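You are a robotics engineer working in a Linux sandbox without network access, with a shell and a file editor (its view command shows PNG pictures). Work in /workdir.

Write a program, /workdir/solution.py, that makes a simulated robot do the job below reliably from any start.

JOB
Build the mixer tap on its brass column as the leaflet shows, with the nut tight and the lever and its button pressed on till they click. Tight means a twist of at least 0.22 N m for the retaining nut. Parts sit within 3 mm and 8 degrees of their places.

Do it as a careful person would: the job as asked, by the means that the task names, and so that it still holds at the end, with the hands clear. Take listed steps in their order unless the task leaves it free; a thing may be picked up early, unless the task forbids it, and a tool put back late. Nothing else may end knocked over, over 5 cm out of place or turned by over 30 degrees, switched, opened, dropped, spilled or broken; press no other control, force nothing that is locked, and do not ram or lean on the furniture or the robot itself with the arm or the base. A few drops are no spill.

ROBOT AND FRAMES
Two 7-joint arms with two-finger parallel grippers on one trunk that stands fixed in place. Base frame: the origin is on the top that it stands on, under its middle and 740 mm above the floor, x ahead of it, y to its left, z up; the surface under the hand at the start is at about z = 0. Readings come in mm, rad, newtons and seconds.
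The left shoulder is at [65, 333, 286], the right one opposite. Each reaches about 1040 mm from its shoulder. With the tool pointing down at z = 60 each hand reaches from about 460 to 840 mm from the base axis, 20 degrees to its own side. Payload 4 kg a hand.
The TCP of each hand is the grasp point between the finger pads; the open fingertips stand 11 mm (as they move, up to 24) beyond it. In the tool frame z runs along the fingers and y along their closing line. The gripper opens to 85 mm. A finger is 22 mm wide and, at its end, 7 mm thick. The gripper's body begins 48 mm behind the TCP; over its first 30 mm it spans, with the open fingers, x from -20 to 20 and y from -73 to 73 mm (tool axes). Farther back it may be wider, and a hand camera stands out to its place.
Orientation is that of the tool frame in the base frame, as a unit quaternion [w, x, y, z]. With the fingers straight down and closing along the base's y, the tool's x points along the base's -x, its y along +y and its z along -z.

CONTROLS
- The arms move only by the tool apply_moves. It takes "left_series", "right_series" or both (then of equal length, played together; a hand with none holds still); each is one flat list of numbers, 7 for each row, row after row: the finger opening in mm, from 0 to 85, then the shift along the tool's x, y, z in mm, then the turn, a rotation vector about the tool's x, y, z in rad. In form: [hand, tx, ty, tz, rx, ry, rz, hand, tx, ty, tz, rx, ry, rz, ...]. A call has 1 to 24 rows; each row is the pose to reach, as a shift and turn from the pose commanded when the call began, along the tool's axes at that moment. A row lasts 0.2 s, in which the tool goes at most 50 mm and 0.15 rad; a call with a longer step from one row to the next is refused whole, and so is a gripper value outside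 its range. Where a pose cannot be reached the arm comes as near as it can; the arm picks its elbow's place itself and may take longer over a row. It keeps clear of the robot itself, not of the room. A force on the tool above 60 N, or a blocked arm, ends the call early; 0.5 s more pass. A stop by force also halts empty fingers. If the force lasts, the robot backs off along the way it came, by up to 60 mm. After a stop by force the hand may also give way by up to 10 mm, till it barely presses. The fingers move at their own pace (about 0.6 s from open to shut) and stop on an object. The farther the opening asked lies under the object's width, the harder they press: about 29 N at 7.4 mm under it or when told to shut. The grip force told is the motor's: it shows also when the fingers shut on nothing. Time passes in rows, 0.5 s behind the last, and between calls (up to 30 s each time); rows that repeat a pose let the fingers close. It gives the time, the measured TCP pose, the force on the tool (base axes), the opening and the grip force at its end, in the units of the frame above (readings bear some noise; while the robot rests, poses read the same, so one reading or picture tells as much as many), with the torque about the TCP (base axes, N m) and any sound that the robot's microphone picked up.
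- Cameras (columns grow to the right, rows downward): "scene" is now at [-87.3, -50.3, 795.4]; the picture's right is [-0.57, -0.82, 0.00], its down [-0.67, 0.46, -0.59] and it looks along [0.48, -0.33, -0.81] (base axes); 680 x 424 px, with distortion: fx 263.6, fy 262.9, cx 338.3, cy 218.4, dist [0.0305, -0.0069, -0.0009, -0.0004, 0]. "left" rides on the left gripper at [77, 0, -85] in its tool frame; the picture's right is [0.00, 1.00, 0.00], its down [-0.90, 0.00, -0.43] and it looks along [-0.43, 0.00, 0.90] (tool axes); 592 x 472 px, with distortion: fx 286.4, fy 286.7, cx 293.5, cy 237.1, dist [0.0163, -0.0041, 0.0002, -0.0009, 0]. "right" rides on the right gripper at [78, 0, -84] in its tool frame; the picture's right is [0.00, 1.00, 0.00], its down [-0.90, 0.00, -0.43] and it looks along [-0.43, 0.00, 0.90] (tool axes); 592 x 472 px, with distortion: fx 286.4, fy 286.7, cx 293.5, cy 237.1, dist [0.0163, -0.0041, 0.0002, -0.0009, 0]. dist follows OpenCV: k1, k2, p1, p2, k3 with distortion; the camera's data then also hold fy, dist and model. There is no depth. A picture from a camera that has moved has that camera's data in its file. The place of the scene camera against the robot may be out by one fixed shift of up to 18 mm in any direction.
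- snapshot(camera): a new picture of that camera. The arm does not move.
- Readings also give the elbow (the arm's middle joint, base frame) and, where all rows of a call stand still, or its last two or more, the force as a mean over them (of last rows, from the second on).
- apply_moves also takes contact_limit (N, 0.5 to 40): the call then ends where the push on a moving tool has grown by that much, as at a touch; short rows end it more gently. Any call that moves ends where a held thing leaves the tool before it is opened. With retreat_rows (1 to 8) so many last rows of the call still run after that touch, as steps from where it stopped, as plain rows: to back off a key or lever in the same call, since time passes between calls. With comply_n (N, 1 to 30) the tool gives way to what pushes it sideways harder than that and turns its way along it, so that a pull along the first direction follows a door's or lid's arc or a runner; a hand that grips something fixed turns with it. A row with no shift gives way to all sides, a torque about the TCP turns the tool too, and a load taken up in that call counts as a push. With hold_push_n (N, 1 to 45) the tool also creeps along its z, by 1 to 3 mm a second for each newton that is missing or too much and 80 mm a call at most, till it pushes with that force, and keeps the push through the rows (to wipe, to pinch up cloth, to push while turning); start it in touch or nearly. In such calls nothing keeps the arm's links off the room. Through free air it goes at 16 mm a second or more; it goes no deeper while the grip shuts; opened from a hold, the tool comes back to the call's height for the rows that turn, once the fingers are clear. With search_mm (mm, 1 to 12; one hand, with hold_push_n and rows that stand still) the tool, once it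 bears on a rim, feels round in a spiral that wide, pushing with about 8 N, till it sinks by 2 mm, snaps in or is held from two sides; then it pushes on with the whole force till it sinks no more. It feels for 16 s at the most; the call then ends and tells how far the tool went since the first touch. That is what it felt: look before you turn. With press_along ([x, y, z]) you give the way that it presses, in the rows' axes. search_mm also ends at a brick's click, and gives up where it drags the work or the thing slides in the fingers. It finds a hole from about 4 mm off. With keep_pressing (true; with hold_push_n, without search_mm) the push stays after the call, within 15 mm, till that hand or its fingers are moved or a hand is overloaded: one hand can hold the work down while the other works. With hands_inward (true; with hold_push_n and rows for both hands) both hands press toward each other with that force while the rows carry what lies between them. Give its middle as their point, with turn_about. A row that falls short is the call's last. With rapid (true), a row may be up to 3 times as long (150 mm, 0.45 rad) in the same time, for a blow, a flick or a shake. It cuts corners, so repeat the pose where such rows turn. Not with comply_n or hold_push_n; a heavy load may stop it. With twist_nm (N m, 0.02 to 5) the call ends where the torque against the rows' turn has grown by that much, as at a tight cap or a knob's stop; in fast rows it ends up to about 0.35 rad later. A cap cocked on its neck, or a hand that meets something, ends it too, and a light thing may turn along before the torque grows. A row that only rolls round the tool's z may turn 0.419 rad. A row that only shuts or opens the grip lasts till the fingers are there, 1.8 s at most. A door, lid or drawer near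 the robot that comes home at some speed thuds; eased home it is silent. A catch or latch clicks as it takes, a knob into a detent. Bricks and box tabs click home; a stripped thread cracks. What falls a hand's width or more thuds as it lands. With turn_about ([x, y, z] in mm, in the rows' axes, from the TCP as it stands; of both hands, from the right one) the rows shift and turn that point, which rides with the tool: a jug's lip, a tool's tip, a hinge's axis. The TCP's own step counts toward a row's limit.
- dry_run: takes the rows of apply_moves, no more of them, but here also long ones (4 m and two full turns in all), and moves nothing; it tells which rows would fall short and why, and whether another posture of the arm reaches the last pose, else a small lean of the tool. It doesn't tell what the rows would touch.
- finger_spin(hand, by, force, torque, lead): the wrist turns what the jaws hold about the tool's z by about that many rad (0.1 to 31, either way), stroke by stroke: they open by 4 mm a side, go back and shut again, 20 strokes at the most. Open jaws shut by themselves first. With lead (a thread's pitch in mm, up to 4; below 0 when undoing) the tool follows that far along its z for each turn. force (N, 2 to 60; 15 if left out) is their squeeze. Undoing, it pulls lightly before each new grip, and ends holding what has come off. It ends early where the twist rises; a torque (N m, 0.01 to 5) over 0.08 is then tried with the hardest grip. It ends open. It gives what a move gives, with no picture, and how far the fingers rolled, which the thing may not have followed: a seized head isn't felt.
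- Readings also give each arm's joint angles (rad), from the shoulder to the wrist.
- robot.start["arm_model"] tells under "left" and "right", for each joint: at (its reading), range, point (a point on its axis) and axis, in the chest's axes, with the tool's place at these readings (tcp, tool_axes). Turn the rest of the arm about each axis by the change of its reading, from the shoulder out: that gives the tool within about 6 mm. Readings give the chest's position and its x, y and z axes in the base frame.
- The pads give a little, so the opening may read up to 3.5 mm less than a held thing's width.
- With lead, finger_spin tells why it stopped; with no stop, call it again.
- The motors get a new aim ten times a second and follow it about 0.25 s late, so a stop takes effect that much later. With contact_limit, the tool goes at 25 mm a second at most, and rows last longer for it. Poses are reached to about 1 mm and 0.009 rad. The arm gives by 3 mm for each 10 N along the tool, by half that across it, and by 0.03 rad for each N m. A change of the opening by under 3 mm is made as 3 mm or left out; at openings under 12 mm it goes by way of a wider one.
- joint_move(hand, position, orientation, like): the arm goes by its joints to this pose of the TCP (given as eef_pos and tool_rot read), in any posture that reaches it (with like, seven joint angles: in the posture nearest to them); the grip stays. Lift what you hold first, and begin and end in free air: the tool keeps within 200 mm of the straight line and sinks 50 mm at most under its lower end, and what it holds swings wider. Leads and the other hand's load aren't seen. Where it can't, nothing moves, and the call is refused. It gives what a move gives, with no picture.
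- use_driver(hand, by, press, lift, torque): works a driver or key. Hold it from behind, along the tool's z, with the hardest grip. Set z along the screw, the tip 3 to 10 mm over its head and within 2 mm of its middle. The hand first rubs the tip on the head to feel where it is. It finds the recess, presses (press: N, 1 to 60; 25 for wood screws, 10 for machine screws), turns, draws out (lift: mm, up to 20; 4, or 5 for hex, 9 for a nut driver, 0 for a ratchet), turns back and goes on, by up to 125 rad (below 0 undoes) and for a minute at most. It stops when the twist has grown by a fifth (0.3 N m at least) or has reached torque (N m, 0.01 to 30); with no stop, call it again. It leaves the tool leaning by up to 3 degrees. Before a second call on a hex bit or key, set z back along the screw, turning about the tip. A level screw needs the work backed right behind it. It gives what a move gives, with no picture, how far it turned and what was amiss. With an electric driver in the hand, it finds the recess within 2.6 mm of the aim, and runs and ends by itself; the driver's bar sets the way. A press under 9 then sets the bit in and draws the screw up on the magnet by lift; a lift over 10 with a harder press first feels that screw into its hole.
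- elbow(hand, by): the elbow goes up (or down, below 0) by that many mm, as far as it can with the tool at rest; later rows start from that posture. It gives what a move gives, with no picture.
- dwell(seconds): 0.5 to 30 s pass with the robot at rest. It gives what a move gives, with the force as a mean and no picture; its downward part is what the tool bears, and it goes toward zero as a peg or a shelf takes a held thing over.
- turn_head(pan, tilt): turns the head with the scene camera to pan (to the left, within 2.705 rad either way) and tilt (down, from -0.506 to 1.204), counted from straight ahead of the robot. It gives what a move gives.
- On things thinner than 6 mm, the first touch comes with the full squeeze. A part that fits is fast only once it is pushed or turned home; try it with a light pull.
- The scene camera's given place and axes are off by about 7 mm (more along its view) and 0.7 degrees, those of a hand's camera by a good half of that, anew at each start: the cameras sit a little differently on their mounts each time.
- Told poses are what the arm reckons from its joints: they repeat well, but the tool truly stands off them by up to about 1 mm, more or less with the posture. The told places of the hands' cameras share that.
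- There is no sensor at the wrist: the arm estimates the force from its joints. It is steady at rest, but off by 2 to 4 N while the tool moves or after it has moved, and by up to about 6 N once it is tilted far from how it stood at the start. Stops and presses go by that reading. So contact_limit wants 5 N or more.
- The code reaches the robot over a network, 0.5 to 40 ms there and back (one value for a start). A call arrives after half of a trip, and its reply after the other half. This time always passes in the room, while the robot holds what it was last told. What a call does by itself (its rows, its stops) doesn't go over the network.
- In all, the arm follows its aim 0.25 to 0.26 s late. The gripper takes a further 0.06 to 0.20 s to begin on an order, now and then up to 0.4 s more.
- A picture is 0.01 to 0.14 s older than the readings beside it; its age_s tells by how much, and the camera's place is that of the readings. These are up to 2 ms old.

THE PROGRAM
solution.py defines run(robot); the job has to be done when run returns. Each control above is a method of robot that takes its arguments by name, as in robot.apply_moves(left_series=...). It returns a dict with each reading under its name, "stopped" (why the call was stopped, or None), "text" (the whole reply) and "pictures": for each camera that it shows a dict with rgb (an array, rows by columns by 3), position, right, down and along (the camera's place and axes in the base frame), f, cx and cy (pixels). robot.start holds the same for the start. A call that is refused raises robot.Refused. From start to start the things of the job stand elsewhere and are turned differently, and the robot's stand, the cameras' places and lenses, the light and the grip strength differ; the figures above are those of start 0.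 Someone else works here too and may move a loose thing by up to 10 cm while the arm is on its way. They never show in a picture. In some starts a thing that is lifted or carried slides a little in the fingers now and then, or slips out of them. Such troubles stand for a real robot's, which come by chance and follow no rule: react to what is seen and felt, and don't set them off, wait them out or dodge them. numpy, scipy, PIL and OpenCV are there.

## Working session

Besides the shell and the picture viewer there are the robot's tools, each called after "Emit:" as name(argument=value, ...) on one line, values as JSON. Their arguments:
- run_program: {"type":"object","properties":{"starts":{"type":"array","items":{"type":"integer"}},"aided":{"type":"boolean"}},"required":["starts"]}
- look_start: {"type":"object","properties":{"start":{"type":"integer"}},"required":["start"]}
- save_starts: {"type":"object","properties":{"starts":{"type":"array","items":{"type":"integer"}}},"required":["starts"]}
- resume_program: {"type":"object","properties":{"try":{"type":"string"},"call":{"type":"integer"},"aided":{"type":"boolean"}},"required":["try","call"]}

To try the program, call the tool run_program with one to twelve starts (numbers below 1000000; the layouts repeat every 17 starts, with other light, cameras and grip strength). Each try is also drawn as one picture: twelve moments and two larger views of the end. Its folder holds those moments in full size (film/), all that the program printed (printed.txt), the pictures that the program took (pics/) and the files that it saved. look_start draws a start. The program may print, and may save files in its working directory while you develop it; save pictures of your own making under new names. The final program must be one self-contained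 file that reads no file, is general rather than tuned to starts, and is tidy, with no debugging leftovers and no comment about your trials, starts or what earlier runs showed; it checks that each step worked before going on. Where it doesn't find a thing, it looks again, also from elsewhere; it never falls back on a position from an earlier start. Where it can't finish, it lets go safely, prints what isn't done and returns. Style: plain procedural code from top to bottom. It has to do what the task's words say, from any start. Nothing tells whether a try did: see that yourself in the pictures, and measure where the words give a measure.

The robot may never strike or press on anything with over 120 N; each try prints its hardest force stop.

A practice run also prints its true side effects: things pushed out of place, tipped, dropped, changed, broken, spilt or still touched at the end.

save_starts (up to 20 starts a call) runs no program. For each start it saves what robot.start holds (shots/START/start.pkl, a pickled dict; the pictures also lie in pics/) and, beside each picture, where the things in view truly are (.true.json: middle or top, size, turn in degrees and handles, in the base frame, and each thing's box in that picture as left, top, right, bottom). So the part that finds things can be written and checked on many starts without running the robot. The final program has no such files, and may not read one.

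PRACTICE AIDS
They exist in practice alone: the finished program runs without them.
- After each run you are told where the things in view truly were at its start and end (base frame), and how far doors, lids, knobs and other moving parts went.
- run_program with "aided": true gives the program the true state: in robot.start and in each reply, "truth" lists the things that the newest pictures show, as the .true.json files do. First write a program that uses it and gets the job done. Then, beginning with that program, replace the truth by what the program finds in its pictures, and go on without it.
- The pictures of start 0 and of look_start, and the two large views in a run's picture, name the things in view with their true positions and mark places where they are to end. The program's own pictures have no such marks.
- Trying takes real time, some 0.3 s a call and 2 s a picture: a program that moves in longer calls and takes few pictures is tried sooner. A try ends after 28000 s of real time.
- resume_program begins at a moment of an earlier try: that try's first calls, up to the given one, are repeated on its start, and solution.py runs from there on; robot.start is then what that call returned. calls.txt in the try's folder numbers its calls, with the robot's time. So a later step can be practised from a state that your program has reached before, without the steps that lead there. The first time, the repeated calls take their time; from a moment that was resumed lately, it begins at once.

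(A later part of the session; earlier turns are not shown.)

```bash
cd /workdir; cat src/i_find.py src/j_grasp.py
```

```text
# ---------------------------------------------------------------- looking round

def in_the_open(eye, points):
    """Which points the eye sees past the robot's posts, the plate, the tap and the leaflet."""
    parts = np.linspace(0.03, 1, 24).reshape((-1,) + (1,) * points.ndim)
    return gaps(points + parts * (eye - points)).min(axis=0) > 0


def in_frame(tool, points, margin):
    """Which points a hand's camera has in its picture, over the fingers and with this margin, from this tool pose."""
    up, aside, along = ((points - tool[0] - tool[1] @ CAMERA_PLACE) @ tool[1] @ turn([0, -CAMERA_TILT, 0])).T
    return (np.abs(aside) < along - margin) & (up < 0.8 * along - margin) & (up > margin - 0.15 * along)


def good_for_looking(hand, tool):
    balls = hand_balls(85)
    return (strain(hand, *tool) < 6 and (balls_at(balls, [tool])[..., 2] - balls[:, 3]).min() > LOOSE_TOP
            and clearance(balls, [tool]) > 20 and posture(hand, *tool) is not None)


def vantages(points, distance, others):
    """Hands and poses from which a camera looks down on these points from about this far, unlike the other views."""
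    options, rays = [], [unit(points.mean(axis=0) - camera_pose(view)[0]) for view in others]
    yaws, leans, rows = np.arange(16) * np.pi / 8, (-0.5, -0.3, -0.12, 0, 0.2, 0.45), (-0.46, -0.33, -0.1)
    for hand, yaw, lean, row, far in product(state["column"], yaws, leans, rows, (1, 1.3)):
        axes = down(yaw, lean)
        ray = axes @ turn([0, -CAMERA_TILT - np.arctan(row), 0]) @ UP
        eye = points.mean(axis=0) * [1, 1, 0] - ray * distance * far
        tool = (eye - axes @ CAMERA_PLACE, axes)
        cost = (6 * np.arccos(-ray[2]) + 0.5 * abs(lean) + 4 * (far - 1) + abs(row + 0.33) + strain(hand, *tool)
                + 0.1 * np.linalg.norm(rotvec(pose(hand)[1].T @ axes)) + 0.3 * state["parked"][hand])
        if cost < 14:
            cost += sum(3 for other in state["poor eyes"] if np.linalg.norm(other - eye) < 60)
            cost += 25 * (1 - in_the_open(eye, points).mean()) + 10 * (1 - in_frame(tool, points, 22).mean())
            cost += sum(11 * max(1.1 - np.arccos(min(ray @ other, 1)), 0) for other in rays)
            options.append((cost, hand, tool))
    return ((hand, tool) for _, hand, tool in sorted(options, key=FIRST) if good_for_looking(hand, tool))


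def look_from(hand, tool):
    """A picture from this pose, or None if the arm cannot get there."""
    try:
        if abs(joints(hand)[2]) > 1.3:
            park(hand)
        travel(hand, *tool, 85)
    except Trouble as trouble:
        print("Looking from elsewhere, since %s." % trouble)
        return None
    return look(hand)


def look_at(points, distance, others=()):
    """A picture of these points from a hand's camera, or None if no arm can give one."""
    for hand, tool in islice(vantages(points, distance, others), 5):
        view = look_from(hand, tool)
        if view:
            return view
    return None


def bench_area():
    return (-80, state["plate"][0] + 240), (state["plate"][1] - 580, state["plate"][1] + 600)


def survey(height):
    """Takes new pictures with the hands at this height, till all of the bench has been seen from well above."""
    points = ground(*bench_area(), 30, 10).reshape(-1, 3)
    points = points[gaps(points) > 15]
    options = []
    for hand, azimuth, radius, roll, lean in product(state["column"], np.linspace(-1.4, 1.4, 9), (220, 320, 420),
                                                     (-2.1, -1, 0, 1, 2.1), (-0.3, 0, 0.3)):
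        tool = (shoulder(hand) * [1, 1, 0] + radius * heading(azimuth) + height * UP, down(azimuth + roll, lean))
        if strain(hand, *tool) < 1.5 and good_for_looking(hand, tool):
            eye = tool[0] + tool[1] @ CAMERA_PLACE
            steep = np.clip(2.2 - 1.6 * np.linalg.norm((points - eye)[:, :2], axis=1) / eye[2], 0, 1)
            options.append((hand, azimuth, tool, in_frame(tool, points, 50) * steep * in_the_open(eye, points)))
    seen, chosen = np.zeros(len(points)), []
    while options:
        best = max(options, key=lambda option: np.maximum(option[3] - seen, 0).sum())
        if np.maximum(best[3] - seen, 0).sum() < 8:
            break
        seen = np.maximum(seen, best[3])
        chosen.append(best)
    views = [look_from(hand, tool) for hand, _, tool, _ in sorted(chosen, key=lambda option: option[:2])]
    state["views"], state["doubts"] = [view for view in views if view], []
    state.setdefault("first views", state["views"][:])


def bare(view):
    """Per pixel, 0 or 1: whether it shows the bench itself."""
    if "bare" not in view:
        red, blue = colours(view)[..., 1], colours(view)[..., 2]
        mask = (red > -0.2) & (red < 0.09) & (blue > -0.35) & (blue < 0.12)
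        view["bare"] = cv2.erode(cv2.medianBlur(mask.astype(np.uint8), 3), np.ones((3, 3), np.uint8))
    return view["bare"]


def seen_empty(views, points):
    """Which points some view sees the bench through."""
    empty = np.zeros(points.shape[:-1], bool)
    for view in views:
        empty |= in_sight(view, points) & (sample(bare(view), project(view, points)) > 0.5)
    return empty


def find_leaflet(views):
    """The block of the leaflet that stands behind the plate."""
    best = (-np.inf, None)
    local = ground((30, 280), (-420, 420), 4, 0)
    for yaw in bearing(-state["front"][:, 0]) + np.arange(-0.2, 0.21, 0.025):
        points = state["plate"] + local @ turn(yaw * UP).T
        filled = 1 - seen_empty(views, points).astype(np.float32)
        wide, short = cv2.blur(filled, (105, 5)), cv2.blur(filled, (9, 5))
        score = shifted(wide, 12, 0, 4) - shifted(wide, -12, 0, 4)
        score -= (shifted(short, 12, 235, 4) + shifted(short, 12, -235, 4)) / 4
        score[:7], score[-6:], score[:, :65], score[:, -65:] = -1, -1, -1, -1
        if score.max() > best[0]:
            best = (score.max(), leaflet_block(points[np.unravel_index(score.argmax(), score.shape)], yaw, 215))
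    return best[1]


def clutter(views, middle, own=(), pitch=3):
    """A function that tells how far balls within 50 pitches of a place are from all that lies there but own balls."""
    levels = np.arange(3, LOOSE_TOP, 7)
    points = middle * [1, 1, 0] + pitch * ground((-50, 50), (-50, 50), 1, 0)
    others = np.ones(points.shape[:2], bool)
    for ball in own:
        others &= np.linalg.norm(points[..., :2] - ball[:2], axis=-1) > ball[3] + 4
    filled = np.array([others & ~seen_empty(views, points + level * UP) for level in levels])
    filled = np.logical_or.accumulate(filled[::-1])[::-1]
    room = pitch * np.minimum([cv2.distanceTransform(np.uint8(~layer), cv2.DIST_L2, 5) for layer in filled], 99)

    def gap(middles, radii):
        cell = np.clip(np.round((middles[..., :2] - points[0, 0, :2]) / pitch).astype(int), 0, 99)
        level = np.round((middles[..., 2] - 0.7 * radii - 6) / 7).astype(int)
        found = room[np.clip(level, 0, len(levels) - 1), cell[..., 0], cell[..., 1]] - radii
        return np.where(level < len(levels), np.minimum(found, 99), 99)

    return gap


# ---------------------------------------------------------------- finding a part

def faces(name):
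    """The round faces by which a part shows on the bench, each with the ways in which it may then lie."""
    if name != "spout":
        return [(PARTS[name]["face"], [(np.zeros(3), np.eye(3))])]
    tipped = turn([0, SPOUT_TIP, 0])
    sides = [turn([0, 0.12, 0]) @ turn([side * 1.42, 0, 0]) for side in (1, -1)]
    return [((22.7, 27.3, 48), [(UP * z - tipped @ (42 * UP), tipped) for z in (47, 52)]),
            ((0, 25, 33), [(UP * 29 - axes @ (21 * UP), axes) for axes in sides])]


def pointing(name, view, position, axes):
    """How well the view shows the part's tube, handle or lug where this pose has it."""
    if name == "cartridge":
        points = np.array([np.outer((19, 20, 21), heading(angle)) + 29 * UP for angle in (-0.06, 0.06, -0.36, 0.36)])
        eye = axes.T @ (camera_pose(view)[0] - position)
        if any(behind(points[:2, 2], eye, *body).any() for body in ((17.5, 0, 36), (13, 0, 47), (7, 0, 70))):
            return 0.0
        grey = sample(likeness(view, GREY), project(view, position + points @ axes.T))
        return float(grey[:2].mean(axis=0).max() - grey[2:].mean(axis=1).max())
    inside = np.linspace(*(TUBE if name == "spout" else HANDLE), 12)
    across = axes.T @ unit(np.cross(UP, axes @ (inside[-1] - inside[0])))
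    values = []
    for points in (inside, np.vstack([inside + 18 * across, inside - 18 * across])):
        points = position + points @ axes.T
        values.append(sample(likeness(view, GREY), project(view, points))[in_sight(view, points)])
    if len(values[0]) < 6 or not len(values[1]):
        return 0.0
    return float((values[0].mean() + np.percentile(values[0], 15)) / 2 - values[1].mean())


def upright_at(numbers, _):
    return numbers, np.eye(3), None


def measure(name, views, position, axes, freedom, reaches=(6, 4, 2)):
    """Fits a part's pose; freedom is how far it may shift and turn. Adds the share of its edges that was met."""
    def placed(numbers, _):
        return position + numbers[:3], turn(numbers[3:]) @ axes, None

    numbers, met = fit(views, lambda eye: outline_of(name, eye), placed, np.zeros(6), reaches, freedom)
    return (*placed(numbers, None)[:2], met)


def lying_freedom(name):
    if name == "spout":
        return [30, 30, 2, 0.02, 0.02, 0.3]
    return [30, 30, 0.1, 1e-4, 1e-4, 0.3 if name in KEYED else 1e-4]


def sightings(name, view, x_range, y_range):
    """Score, position and axes for each place in this view that looks like the part."""
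    found = []
    for face, lies in faces(name):
        for score, place in spot(view, PARTS[name]["tint"], face, x_range, y_range):
            if gaps(place + (PLATE_TOP + 12) * UP) < 8 or not in_the_open(camera_pose(view)[0], place + 45 * UP):
                continue
            if name == "cartridge":
                place, _ = fit([view], lambda eye: outline_of(name, eye, False), upright_at, place, (12, 8, 5, 3),
                               [30, 30, 0.01])
            fits = []
            for shift, axes in lies:
                poses = [(place + turn(yaw * UP) @ shift, turn(yaw * UP) @ axes)
                         for yaw in np.arange(120 if name in KEYED else 1) * np.pi / 60]
                marks = [pointing(name, view, *each) if name in KEYED else score for each in poses]
                reaches = (8, 5, 3, 2) if name == "spout" else (5, 3, 2)
                position, axes, met = measure(name, [view], *poses[np.argmax(marks)], lying_freedom(name), reaches)
                fits.append((np.sqrt(score * max(*marks, 0.1)) * met, position, axes))
            found.append(max(fits, key=FIRST))
    return sorted(found, key=FIRST, reverse=True)


def leads(name, views):
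    """Where these views show the part, the likeliest first, but for places that have been ruled out."""
    found = []
    for view in views:
        if name not in view:
            view[name] = sightings(name, view, *bench_area())
        found += [each for each in view[name] if each[0] > 0.1 and not ruled_out(name, each[1])]
    return sorted(found, key=FIRST, reverse=True)


def doubt(name, position, weight=1.0):
    """Notes that the part (with None: any part) seems not to lie here; doubts that add up to 1 rule the place out."""
    state["doubts"].append((name, position, weight))


def ruled_out(name, position):
    return sum(weight for other, place, weight in state["doubts"]
               if other in (name, None) and np.hypot(*(position - place)[:2]) < 22) >= 1


def landmarks(name, frame):
    """Points of a part in this pose that a camera has to see to measure it."""
    _, outer, height = PARTS[name]["face"]
    points = [(outer + 5) * heading(angle) + height * UP for angle in np.arange(12) * np.pi / 6] + [height * UP]
    if name in ("spout", "lever"):
        points += list(np.linspace(*(TUBE if name == "spout" else HANDLE), 8))
    if name == "spout":
        points += [(172, 0, 45), (161, 0, 28), (0, 0, 0)]
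    return frame[0] + np.array(points) @ frame[1].T


def inspect(name, position, axes):
    """Looks straight down at a place. Gives the pose of the part that lies there and the view, or None."""
    distance, least = (310, 0.15) if name == "spout" else (210, 0.25)
    for _ in range(3):
        view = look_at(landmarks(name, (position, axes)), distance)
        if view is None:
            return None
        tag('inspect', name) #DBG
        state["views"].append(view)
        found = sightings(name, view, *[(middle - 160, middle + 160) for middle in position[:2]])
        found = [each for each in found if each[0] > least and not ruled_out(name, each[1])]
        dbg(' inspect', name, np.round(position), [f'{s:.2f} {np.round(p[:2])}' for s, p, _ in found]) #DBG
        if not found:
            state["poor eyes"].append(camera_pose(view)[0])
            return None
        _, place, axes = max(found, key=lambda each: each[0] - np.linalg.norm(each[1] - position) / 400)
        if np.hypot(*(place - position)[:2]) < 20:
            return (place, axes), view
        position = place
    return None


def band_width(view, middle):
    """How wide the light band of a ring looks, whose top face has its middle here."""
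    radii = np.arange(17, 34, 0.25)
    spokes = middle + np.array([np.outer(radii, heading(angle)) for angle in np.arange(48) * np.pi / 24])
    slope = np.gradient(sample(shades(view), project(view, spokes))[..., :4] @ unit(LIGHTER), axis=1)
    widths = radii[slope.argmin(axis=1)] - radii[slope.argmax(axis=1)]
    return np.where(in_sight(view, spokes).all(axis=1), widths, 5.8).mean()


def footness(views, position):
    """Above zero for the foot ring, which is tall and narrow and mirrors the bench; below for a matt glide ring."""
    rims = np.vstack([circle(22.6, 0, DARKER), circle(28, 0, LIGHTER)])
    middle, _ = fit(views, lambda _: rims, upright_at, position + 9.3 * UP, (6, 3, 2))
    toward = bearing(camera_pose(views[-1])[0] - middle)
    wall = [middle - 22.6 * heading(toward + angle) - 4 * UP for angle in np.linspace(-0.7, 0.7, 15)]
    redness = np.median(sample(colours(views[-1]), project(views[-1], wall))[:, 1])
    signs = [middle[2] - 9.7, (0.01 - redness) / 0.05] + [(5.82 - band_width(view, middle)) / 0.3 for view in views]
    dbg(' footness', np.round(signs, 1), round(np.clip(signs, -2, 2).sum(), 1)) #DBG
    return float(np.clip(signs, -2, 2).sum())


# ---------------------------------------------------------------- choosing a grip

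HOVER = 75.0                    # how far from its grip the hand stops to look again


def grips(name):
    """Tool poses in the part's frame that hold it well, each with a cost."""
    width, low = PARTS[name]["grip"]
    found = []
    if name == "spout":
        along = unit(TUBE[1] - TUBE[0])
        rolls, leans = np.arange(-1.2, 1.21, 0.2), (-0.2, 0, 0.2, 0.4, 0.6)
        for far, roll, lean, yaw in product((20, 35, 50, 65), rolls, leans, (np.pi, 0)):
            axes = turn(along * roll) @ turn([0, -lean, 0]) @ down(yaw)
            position = TUBE[0] + along * far - axes[:, 2] * (fingertip(width) - 13)
            up, _, ahead = (np.array([-27, 0, 42]) - position - axes @ CAMERA_PLACE) @ axes @ turn([0, -CAMERA_TILT, 0])
            found.append((abs(far - 25) / 25 + 6 * (yaw == 0) + 2 * (up > 0.8 * ahead), (position, axes)))
        return found
    yaws = {"cartridge": np.arange(4) * np.pi / 2,
            "lever": np.add.outer([0, np.pi], np.arange(-0.5, 0.6, 0.25)).ravel()}.get(name, np.arange(24) * np.pi / 12)
    for yaw, lean in product(yaws, np.arange(-0.8, 0.81, 0.1)):
        axes, aside = down(yaw, lean), np.clip(15 * lean, -6, 6)
        tips = UP * (low + (11 - abs(aside)) * abs(np.sin(lean))) - axes[:, 0] * aside
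        found.append((abs(np.sin(yaw)) * (name == "lever"), (tips - axes[:, 2] * fingertip(width), axes)))
    return found


def approach_opening(name, width):
    return width + (16.0 if name == "spout" else 12.0)


def way_cost(hand, way, balls, with_tap):
    """What it costs the tool to come along these poses, from the last to the first: in strain, tilt and nearness."""
    cost = strain(hand, *way[0]) + 0.5 * min(strain(hand, *way[-1]), 20) + 4 * tilt_of(-way[0][1])
    if not np.isfinite(cost) or (balls_at(balls, way[:1])[0, :, 2] - balls[:, 3]).min() < 0:
        return np.inf
    room = clearance(balls, way, with_tap)
    return cost + max(14 - room, 0) / 3 if room > 1 else np.inf


def can_follow(hand, way):
    """Whether the arm, coming from above with its elbow up, gets to both ends of a way and keeps off the wall."""
    angles = [posture(hand, *tool) for tool in (way[0], way[-1])]
    if any(each is None or abs(each[6]) > 2.9 for each in angles):
        return False
    top = raised(way[-1], max(350 - way[-1][0][2], 0))
    above = posture(hand, *top)
    if above is None:
        top, above = way[-1], angles[1]
    return abs(above[6] - angles[0][6]) < np.pi and elbow_clear(hand, above, line(top, way[0]))


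def way_to(tool):
    """The poses by which the hand comes to a grip, from the last to the first."""
    way = [backed(tool, distance) for distance in (0, 20, 45, HOVER)]
    return way + [raised(way[-1], height) for height in (30, 70)]


def crowding(gap, balls, way):
    """What it costs to come so near to other loose things."""
    room = gap(balls_at(balls, way), balls[:, 3]).min(axis=0)
    return np.clip(8 - room, 0, 20).sum() / 25 + np.clip(8 - room.min(), 0, 12) / 3


def ways_in(name, lying, candidates, balls, pitch):
    """Cost, hand, grip and way for each of these grips that a hand can come to, the cheapest first."""
    gap = clutter(state["views"], lying[0], part_balls(name, lying), pitch)
    options = []
    for hand, (cost, grip) in product(state["column"], candidates):
        way = way_to(compose(lying, grip))
        cost += way_cost(hand, way, balls, True)
        if np.isfinite(cost):
            cost += crowding(gap, balls, way) + max(8 - clearance(part_balls(name, inverse(grip)), way[1:]), 0)
            cost += 5 * (1 - in_the_open(way[3][0] + way[3][1] @ CAMERA_PLACE, landmarks(name, lying)).mean())
            cost += sum(likeness_cost(tool, way[0]) for other, tool in state["bad grips"] if other == hand)
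            options.append((cost, hand, grip, way))
    return sorted(options, key=FIRST)


def choose_grip(name, lying, goals, height):
    """The cheapest hand, grip and goal, or None. The part is to come down to one of its goals from this height."""
    balls = hand_balls(approach_opening(name, PARTS[name]["grip"][0]))
    best = (np.inf, None)
    for cost, hand, grip, way in ways_in(name, lying, grips(name), balls, 3):
        if cost > best[0]:
            break
        ways = [([raised(compose(goal, grip), part * height) for part in (0, 0.3, 1)], goal) for goal in goals[hand]]
        ends = [(cost + way_cost(hand, end, balls, False), end, goal) for end, goal in ways]
        for total, end, goal in sorted(ends, key=FIRST)[:3]:
            if total < best[0] and can_follow(hand, way) and can_follow(hand, end):
                best = (total, (hand, grip, goal))
    state['dbg_cost'] = best[0] #DBG
    return best[1]


def likeness_cost(bad, tool):
    """What it costs to be like a grip that has failed: in the whole pose, or just in the wrist's place."""
    alike = np.linalg.norm(bad[0] - tool[0]) < 12 and np.linalg.norm(rotvec(bad[1].T @ tool[1])) < 0.45
    return 5 * alike + 1 * (np.linalg.norm(backed(bad, WRIST)[0] - backed(tool, WRIST)[0]) < 50)


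def seats(name, height):
    """For each hand, the poses that the part may have on the column."""
    yaws = [0] if name in KEYED else np.arange(16) * np.pi / 8
    return {hand: [(column + height * UP, turn(yaw * UP) @ state["front"]) for yaw in yaws]
            for hand, column in state["column"].items()}


def spout_gap(balls):
    """How far these balls lie, seen from above, from the line that the tube of the mounted spout takes."""
    x, y, _ = ((balls[:, :3] - state["plate"]) @ state["front"]).T
    return (np.hypot(x - np.clip(x, 40, 161), y) - balls[:, 3]).min()


def bench_room():
    """Points on the handy part of the bench, and how far round each of them it is bare."""
    points = ground((150, 480), (state["plate"][1] - 480, state["plate"][1] + 480), 10, 4)
    bare_bench = np.all([seen_empty(state["views"], points + height * UP) for height in (0, 18, 36)], axis=0)
    bare_bench &= (gaps(points + 70 * UP) > 30) & (gaps(points) > 5)
    return points, 10 * cv2.distanceTransform(np.pad(bare_bench, 1).astype(np.uint8), cv2.DIST_L2, 5)[1:-1, 1:-1]


def free_places(name):
    """For each hand, poses in which the part can stand on a bare piece of the bench, handy for the next grip."""
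    points, room = bench_room()
    tilts = [np.eye(3)]
    if name == "spout":         # one that is let go half rolled over falls upright
        tilts = [turn([0, SPOUT_TIP, 0]) @ turn([roll, 0, 0]) for roll in (-0.5, 0, 0.5)]
    places = {hand: [] for hand in state["column"]}
    for hand, yaw in product(places, np.arange(12) * np.pi / 6):
        options = []
        for place in points[::3, ::3][room[::3, ::3] > 35] * [1, 1, 0]:
            balls = part_balls(name, (place, turn(yaw * UP)))
            cells = np.clip(np.round((balls[:, :2] - points[0, 0, :2]) / 10).astype(int), 0, np.array(room.shape) - 1)
            spare = (room[cells[:, 0], cells[:, 1]] - balls[:, 3]).min()
            toward = shoulder(hand) - place
            awry = abs(wrap(yaw - bearing(toward))) * (name in KEYED)
            if spare > 12 and awry < 2.1 and (name == "spout" or spout_gap(balls) > 55):
                options.append((abs(np.hypot(*toward[:2]) - 340) / 40 + max(50 - spare, 0) / 10, place))
        if options:
            _, place = min(options, key=FIRST)
            places[hand] += [(place + UP * 26 * np.hypot(*tilt[2, :2]), turn(yaw * UP) @ tilt) for tilt in tilts]
    return places
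```

```bash
cd /workdir; cat src/k_handle.py src/k_turn.py
```

```text
# ---------------------------------------------------------------- handling a part
# A hold is the part's pose in the tool's frame.

def hub_outline(eye):
    """The top face of the spout's hub, and its lower opening as it is seen through it."""
    opening = circle(23.3, 0, (0.3, 0.5, 1), count=96)
    through = opening[:, :2] + (eye[:2] - opening[:, :2]) * 42 / eye[2]
    face = [circle(22.5, 42, np.negative(GREYER)), circle(26.7, 42, GREYER)]
    return np.vstack(face + [opening[np.hypot(*through.T) < 21]])


def slid(hold, numbers):
    """The spout's hold after it has slid forward and up, tipped between the pads and spun about its tube."""
    ahead = unit(np.cross([0, 1, 0], hold[1][:, 2]))
    shift = numbers[0] * ahead + numbers[1] * np.cross(ahead, [0, 1, 0])
    tip, spin = turn([0, numbers[2], 0]), turn(numbers[3] * unit(TUBE[1] - TUBE[0]))
    pads = UP * (fingertip(PARTS["spout"]["grip"][0]) - 13)
    return compose((pads + shift - tip @ pads, tip), compose(hold, (TUBE[0] - spin @ TUBE[0], spin)))


def sight_hub():
    """The spout's hold as a picture of its hub shows it; unchanged if the hub cannot be made out."""
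    hold, view = state["held"]["pose"], look(state["held"]["hand"])
    tag('held', 'spout') #DBG
    numbers, met = fit([view], hub_outline, lambda values, _: (*compose(view["tool"], slid(hold, values)), None),
                       np.zeros(4), (20, 12, 8, 5, 3, 2, 2), (5, 5, 0.15, 0.15))
    dbg('  hub', np.round(numbers[:2], 1), np.round(np.degrees(numbers[2:]), 1), round(met, 2)) #DBG
    return slid(hold, numbers) if met > 0.25 else hold


def look_again(name, hand, grip, lying, view):
    """Brings the open hand near to its grip and measures the part once more. Gives the part's pose."""
    state["bad grips"].append((hand, compose(lying, grip)))
    travel(hand, *backed(compose(lying, grip), HOVER), approach_opening(name, PARTS[name]["grip"][0]))
    state["bad grips"].pop()
    hover = look(hand)
    tag('hover', name) #DBG
    state["views"].append(hover)
    position, axes, met = measure(name, [hover], *lying, lying_freedom(name))
    dbg(' hover', np.round(position - lying[0], 1), round(met, 2)) #DBG
    least, farthest = (0.18, 10) if name == "spout" else (0.3, 6)
    if met < least or np.linalg.norm(position - lying[0]) > farthest:
        doubt(name, lying[0], 0.5)
        raise Trouble("the %s is no longer where it was" % name)
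    if name in ("foot ring", "glide ring") and (footness([view, hover], position) > 0) != (name == "foot ring"):
        doubt(name, state.pop("last seen")[0])
        raise Trouble("that ring is not the %s" % name)
    lying = measure(name, [view, hover], position, axes, lying_freedom(name), (3, 2))[:2]
    truth_lying(name, lying) #DBG
    return lying


def take(name, hand, grip, lying, width, leeway):
    """Brings the fingers round the part, which they may miss by leeway, shuts them and lifts it."""
    aim = compose(lying, grip)
    stop = follow(hand, line(pose(hand), backed(aim, 45)) + line(backed(aim, 45), aim, 4), contact_limit=7)
    if stop and np.linalg.norm(pose(hand)[0] - aim[0]) > leeway:
        state["bad grips"].append((hand, aim))
        raise Trouble("a finger met something beside the %s" % name)
    if not stop:
        settle(hand, *aim)
    shut = set_opening(hand, width - 12 if width > 40 else 0)   # shut on nothing, the tips would reach into the bench
    tool = pose(hand)
    dbg(' shut', shut) #DBG
    if abs(shut - width) > leeway + width / 40:
        set_opening(hand, approach_opening(name, width))
        state["bad grips"].append((hand, tool))
        state["upset"] |= shut > 3
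        raise Trouble("the fingers did not close on the %s as they should" % name)
    hold = inverse(grip)
    hold = (hold[0] - tool[1].T @ (tool[0] - aim[0]) * [1, 0, 1], hold[1])
    state["held"] = {"hand": hand, "name": name, "pose": hold, "width": shut, "from": lying}
    truth_hold() #DBG
    doubt(None, lying[0])
    go(hand, line(tool, backed(tool, 20), 7) + line(backed(tool, 20), backed(tool, HOVER), 20), 0)


def holding_at(goal, height=0.0):
    """The tool's pose with the held part this high over a goal."""
    return compose(raised(goal, height), inverse(state["held"]["pose"]))


def carried():
    """The pose of the held part."""
    return compose(pose(state["held"]["hand"]), state["held"]["pose"])


def height_over(goal):
    return carried()[0][2] - goal[0][2]


def lost():
    """Whether the fingers no longer hold the part."""
    held = state["held"]
    return abs(state["reply"][held["hand"] + "_width"] - held["width"]) > 4


def lower(goal, height, force=7):
    """Lowers the held part slowly to this height over a goal. Gives whether it met something on the way."""
    stop = follow(state["held"]["hand"], line(holding_at(goal, height_over(goal)), holding_at(goal, height), 1.7),
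                  contact_limit=force)
    if lost():
        raise Trouble("the %s slipped out" % state["held"]["name"])
    return bool(stop)


def feel(reach):
    """Presses the held part, which bears on an edge, straight down and lets it feel round for the way in."""
    hand = state["held"]["hand"]
    tool = pose(hand)
    follow(hand, [tool] * 4, hold_push_n=10, search_mm=reach, press_along=(-tool[1][2]).tolist())
    dbg('  feel', np.round(pose(hand)[0] - tool[0], 1), str(state['reply']['stopped'])[:90]) #DBG
    if lost():
        raise Trouble("the %s slipped out" % state["held"]["name"])


def rise(hand, height):
    """Lifts the fingertips, and the underside of what they hold, to this height."""
    tool = pose(hand)
    climb = height + fingertip(state["opening"][hand]) + 8 - tool[0][2]
    if state["held"] and state["held"]["hand"] == hand:
        climb = max(climb, height - carried()[0][2])
    if climb > 0:
        clear = raised(tool, min(climb, 15))
        go(hand, line(tool, clear, 8) + line(clear, raised(tool, climb), 25))


def let_go(height, back=0):
    """Opens the fingers, draws them this far back and lifts their tips to this height."""
    held = state["held"]
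    set_opening(held["hand"], approach_opening(held["name"], held["width"]))
    state["held"] = None
    if back:
        go(held["hand"], line(pose(held["hand"]), backed(pose(held["hand"]), back), 8))
    rise(held["hand"], height)


def set_down(goal):
    """Stands the held part on the bench."""
    hand = state["held"]["hand"]
    travel(hand, *holding_at(goal, 70))
    go(hand, line(pose(hand), holding_at(goal, 35)))
    lower(goal, -15)
    state["last seen"] = (carried()[0] * [1, 1, 0] + goal[0] * UP, goal[1])
    state["doubts"] = [each for each in state["doubts"] if np.linalg.norm(each[1] - goal[0]) > 60]
    let_go(LOOSE_TOP, 60)


# ---------------------------------------------------------------- standing a fallen part up

def pinches(name, axes, lengthwise):
    """The width at which a part with these axes can be held anyhow, and points and closing lines in its frame."""
    angles = np.arange(12) * np.pi / 12
    if name == "spout":
        along = unit(TUBE[1] - TUBE[0])
        return 21, [(TUBE[0] + far * along, turn(angle * along)[:, 1]) for far, angle in product((25, 50), angles)]
    if lengthwise or name == "lever" and abs(axes[2, 2]) < 0.5:
        return PARTS[name]["height"], [(PARTS[name]["height"] / 2 * UP, UP)]
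    if name == "lever":
        return 42, [(14 * UP, heading(np.pi / 2 + angle)) for angle in (-0.3, 0, 0.3)]
    height = {"cartridge": 20, "button": 9}.get(name, PARTS[name]["height"] / 2)
    width = 35 if name == "cartridge" else PARTS[name]["grip"][0]
    return width, [(height * UP, heading(bearing(axes[2]) + np.pi / 2 + angle)) for angle in angles]


def turning_grips(name, axes, lengthwise):
    """The width to be held, and tool poses in the frame of a part with these axes, each with a cost."""
    (width, lines), found = pinches(name, axes, lengthwise), []
    for (point, across), side, lean, depth in product(lines, (1, -1), np.arange(-13, 14) * np.pi / 32, (1, 4, 9)):
        rising = abs(axes[2] @ across)
        if rising < (0.75 if name == "spout" else 0.2) or rising < 0.7 and tilt_of(axes) < 0.8:
            ahead = turn(lean * across) @ unit(across * (axes[2] @ across) - axes[2])
            tool = np.column_stack([np.cross(side * across, ahead), side * across, ahead])
            for aside in (0, -5, 5) if name == "button" else (0,):
                position = point + tool @ [aside, 0, depth - fingertip(width)]
                found.append((3 * lean ** 2 + 4 / depth + abs(aside), (position, tool)))
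    return width, found


def turns_left(name, axes, before):
    """A cost for what remains to be done if a part that lay with the axes before is let go with these."""
    tilt = min(tilt_of(axes), np.pi - tilt_of(axes)) if name in RINGS else tilt_of(axes)
    falls_upright = {"cartridge": 0.06, "button": 0.06, "lever": 0.7 + 0.35 * axes[2, 0]}.get(name, 0.55)
    if tilt < falls_upright:
        return 5 * tilt
    if abs(tilt - np.pi / 2) < 0.06 and name not in RINGS + ("lever", "spout"):
        return 12 if tilt_of(before) > 2.2 else 30
    return 35 if np.linalg.norm(axes[2] - before[2]) < 0.1 and tilt > 1.4 else np.inf


def releases(name, lying, grip, balls):
    """Cost and tool pose (before it is turned and moved to its place) for the two best ways to let a part go."""
    found, tilts = [], [(0, lean, 0) for lean in np.arange(-14, 15) * np.pi / 32]
    for tilt in tilts + [(roll, 0, 0) for roll in (-0.9, -0.6, -0.3, 0.3, 0.6, 0.9)]:
        tool = (np.zeros(3), down(0) @ turn(tilt))
        position, axes = compose(tool, inverse(grip))
        cost = turns_left(name, axes, lying[1])
        if np.isfinite(cost):
            height = max(sag(name, axes) - position[2], (balls[:, 3] - balls_at(balls, [tool])[0, :, 2]).max() + 0.5)
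            middle = position + axes @ extent(name)[0]
            drop = height + position[2] - sag(name, axes) * (name != "lever")
            cost += 3 * np.sum(np.square(tilt)) + drop / (2 if name == "button" else 6)
            found.append((cost, (height * UP - middle * [1, 1, 0], tool[1])))
    return sorted(found, key=FIRST)[:2]


def landing(hand, tool, spots, balls, gap):
    """Cost and tool pose for the handiest of these spots at which to let a part go with the tool tilted like this."""
    ends = [(more + abs(np.hypot(*(place - shoulder(hand))[:2]) - 380) / 80, compose((place, turn(yaw * UP)), tool))
            for (more, place), yaw in product(spots, np.arange(12) * np.pi / 6)]
    ends = [(cost + way_cost(hand, way_to(end), balls, True), end) for cost, end in ends
            if strain(hand, *raised(end, 200)) < 20]
    reached = ((cost + crowding(gap, balls, way_to(end)), end) for cost, end in sorted(ends, key=FIRST)
               if cost < np.inf and can_follow(hand, [end, raised(end, 200)]))
    return min(islice(reached, 15), key=FIRST, default=(np.inf, tool))


def choose_turn(name, lying, lengthwise):
    """The width, hand, grip and goal by which a fallen part comes nearest to upright, or None."""
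    width, candidates = turning_grips(name, lying[1], lengthwise)
    balls = hand_balls(approach_opening(name, width))
    points, room = bench_room()
    gap = clutter(state["views"], points.mean(axis=(0, 1)), part_balls(name, lying), 12)
    spots = [(max(extent(name)[1] + 50 - spare, 0) / 8, place * [1, 1, 0])
             for place, spare in zip(points[::5, ::5].reshape(-1, 3), room[::5, ::5].ravel())
             if spout_gap(np.array([[*place, 0]])) > extent(name)[1] + 45 or name == "spout"]
    spots = sorted(spots, key=FIRST)[:60]
    options = [(cost + more, hand, grip, way, tool)
               for cost, hand, grip, way in ways_in(name, lying, candidates, balls, 6)
               for more, tool in releases(name, lying, grip, balls)]
    best, tried = (np.inf, None), set()
    for cost, hand, grip, way, tool in sorted(options, key=FIRST):
        if cost + 4 * tilt_of(-tool[1]) > best[0] or (hand, *tool[1][2]) in tried or len(tried) > 15:
            continue
        if can_follow(hand, [way[0], raised(way[3], 110)]):
            tried.add((hand, *tool[1][2]))
            more, end = landing(hand, tool, spots, balls, gap)
            best = min(best, (cost + more, (width, hand, grip, compose(end, inverse(grip)))), key=FIRST)
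    dbg(' turn cost', round(best[0], 1), len(options), len(tried)) #DBG
    return best[1]


def turn_up(name, lying, views):
    """Takes a fallen part and sets it down upright, or on the way there. One that is hemmed in is taken by its ends."""
    choice = choose_turn(name, lying, False) or choose_turn(name, lying, True)
    if choice is None:
        if swing_away(part_balls(name, lying), 90):
            state["last seen"] = lying
        raise Trouble("no hand can take the %s where it has fallen" % name)
    width, hand, grip, goal = choice
    dbg(' turn', hand, 'from', round(tilt_of(lying[1]), 2), 'to', round(tilt_of(goal[1]), 2), 'leans', round(tilt_of(-compose(lying, grip)[1]), 2), round(tilt_of(-compose(goal, grip)[1]), 2), np.round(goal[0])) #DBG
    state["bad grips"].append((hand, compose(lying, grip)))
    travel(hand, *backed(compose(lying, grip), HOVER), approach_opening(name, width))
    hover = look(hand)
    tag('turnhover', name) #DBG
    own_middle, reach = extent(name)
    middle = lying[0] + lying[1] @ own_middle
    _, position, axes = best_pose(name, views + [hover], middle, [lying[1]], 0.3)
    score = agreement(name, [hover], position[None], axes[None], middle, reach + 8)[0]
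    dbg(' turn hover', round(float(score), 2), np.round(position + axes @ own_middle - middle, 1)) #DBG
    if score < 0.15:
        raise Trouble("the %s is no longer where it was" % name)
    take(name, hand, grip, (lying[0] + position + axes @ own_middle - middle, lying[1]), width, 5)
    set_down(goal)


def study(name, place):
    """Pictures of a place from above and from all round."""
    reach, views = extent(name)[1], []
    points = np.array([place * [1, 1, 0] + (reach + 10) * heading(k * np.pi / 4) + 15 * UP for k in range(8)])
    for _ in range(4):
        view = look_at(points, 180 + 1.2 * reach, views)
        tag('study', name) #DBG
        views += [view] if view else []
    state["views"] += views
    return views


def stand_up(name, position, axes):
    """Like inspect, but looks from all round, and turns the part upright if it has fallen over."""
    lookalikes = [other for other in PARTS if other != name and PARTS[other]["tint"] == PARTS[name]["tint"]]
    for _ in range(7):
        place = position + axes @ extent(name)[0]
        views = study(name, place)
        if len(views) < 2:
            return None
        dbg(' study', name, np.round(place), len(LOG) - 4); truth_near(name, place) #DBG
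        lying = standing_pose(name, views, place)
        if lying:
            return lying, views[0]
        if any(standing_pose(other, views, place) for other in lookalikes):
            return None
        score, lying = fallen_pose(name, views, place, axes)
        if score < 0.38:
            return None
        if np.hypot(*(lying[0] + lying[1] @ extent(name)[0] - place)[:2]) > 20 + extent(name)[1] / 3:
            position, axes = lying
            continue
        if tilt_of(lying[1]) < 0.01 and lying[0][2] < 1 and name not in KEYED:
            return lying, views[0]
        turn_up(name, lying, views)
        position, axes = state.pop("last seen")
    return None


# ---------------------------------------------------------------- fetching a part

def locate(name):
    """The pose of a loose part and a view of it; the bench is looked over anew if need be."""
    last = state.pop("last seen", None)
    found = last and (stand_up if state["upset"] else inspect)(name, *last)
    if found:
        return found
    for height in (320, 250, 285, None):
        more = None
        for _ in range(5):
            known = leads(name, state["views"])
            if state["upset"] and state["views"] and not any(score > 0.45 for score, *_ in known):
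                more = blots(name) if more is None else more
                known += [each for each in more if not ruled_out(name, each[1])]
                dbg(' known', [(round(float(s), 2), np.round(p[:2])) for s, p, _ in sorted(known, key=lambda e: -e[0])[:6]]) #DBG
            if not known:
                break
            _, position, axes = max(known, key=FIRST)
            found = (stand_up if state["upset"] else inspect)(name, position, axes)
            if found:
                return found
            doubt(name, position)
        state["upset"] = True
        if height == 285:
            swing_away(np.array([[*state["plate"], 0]]), np.inf)
        if height:
            survey(height)
    raise Missing("the %s was not found" % name)


def pick_up(name, goals, height):
    """Finds the part and takes it so that it can go to one of the goals. Gives that goal."""
    for _ in range(4):
        lying, view = locate(name)
        state["last seen"] = lying
        if swing_away(part_balls(name, lying), 20):
            continue
        choice = choose_grip(name, lying, goals, height) if lying[1][2, 2] > 0.7 else None
        direct = choice is not None
        choice = choice or choose_grip(name, lying, free_places(name), 100)
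        if choice is None:
            if not swing_away(part_balls(name, lying), 90):
                doubt(name, state.pop("last seen")[0])
            raise Trouble("no hand can take the %s where it lies" % name)
        hand, grip, goal = choice
        dbg(' plan', hand, direct, round(state['dbg_cost'], 1), 'tilt', round(float(np.arccos(min(1, -compose(lying, grip)[1][2, 2]))), 2), np.round(grip[0])) #DBG
        lying = look_again(name, hand, grip, lying, view)
        take(name, hand, grip, lying, PARTS[name]["grip"][0], 5 if name == "spout" else 2)
        if direct:
            return goal
        set_down(goal)
    raise Trouble("the %s cannot be taken the right way round" % name)
```

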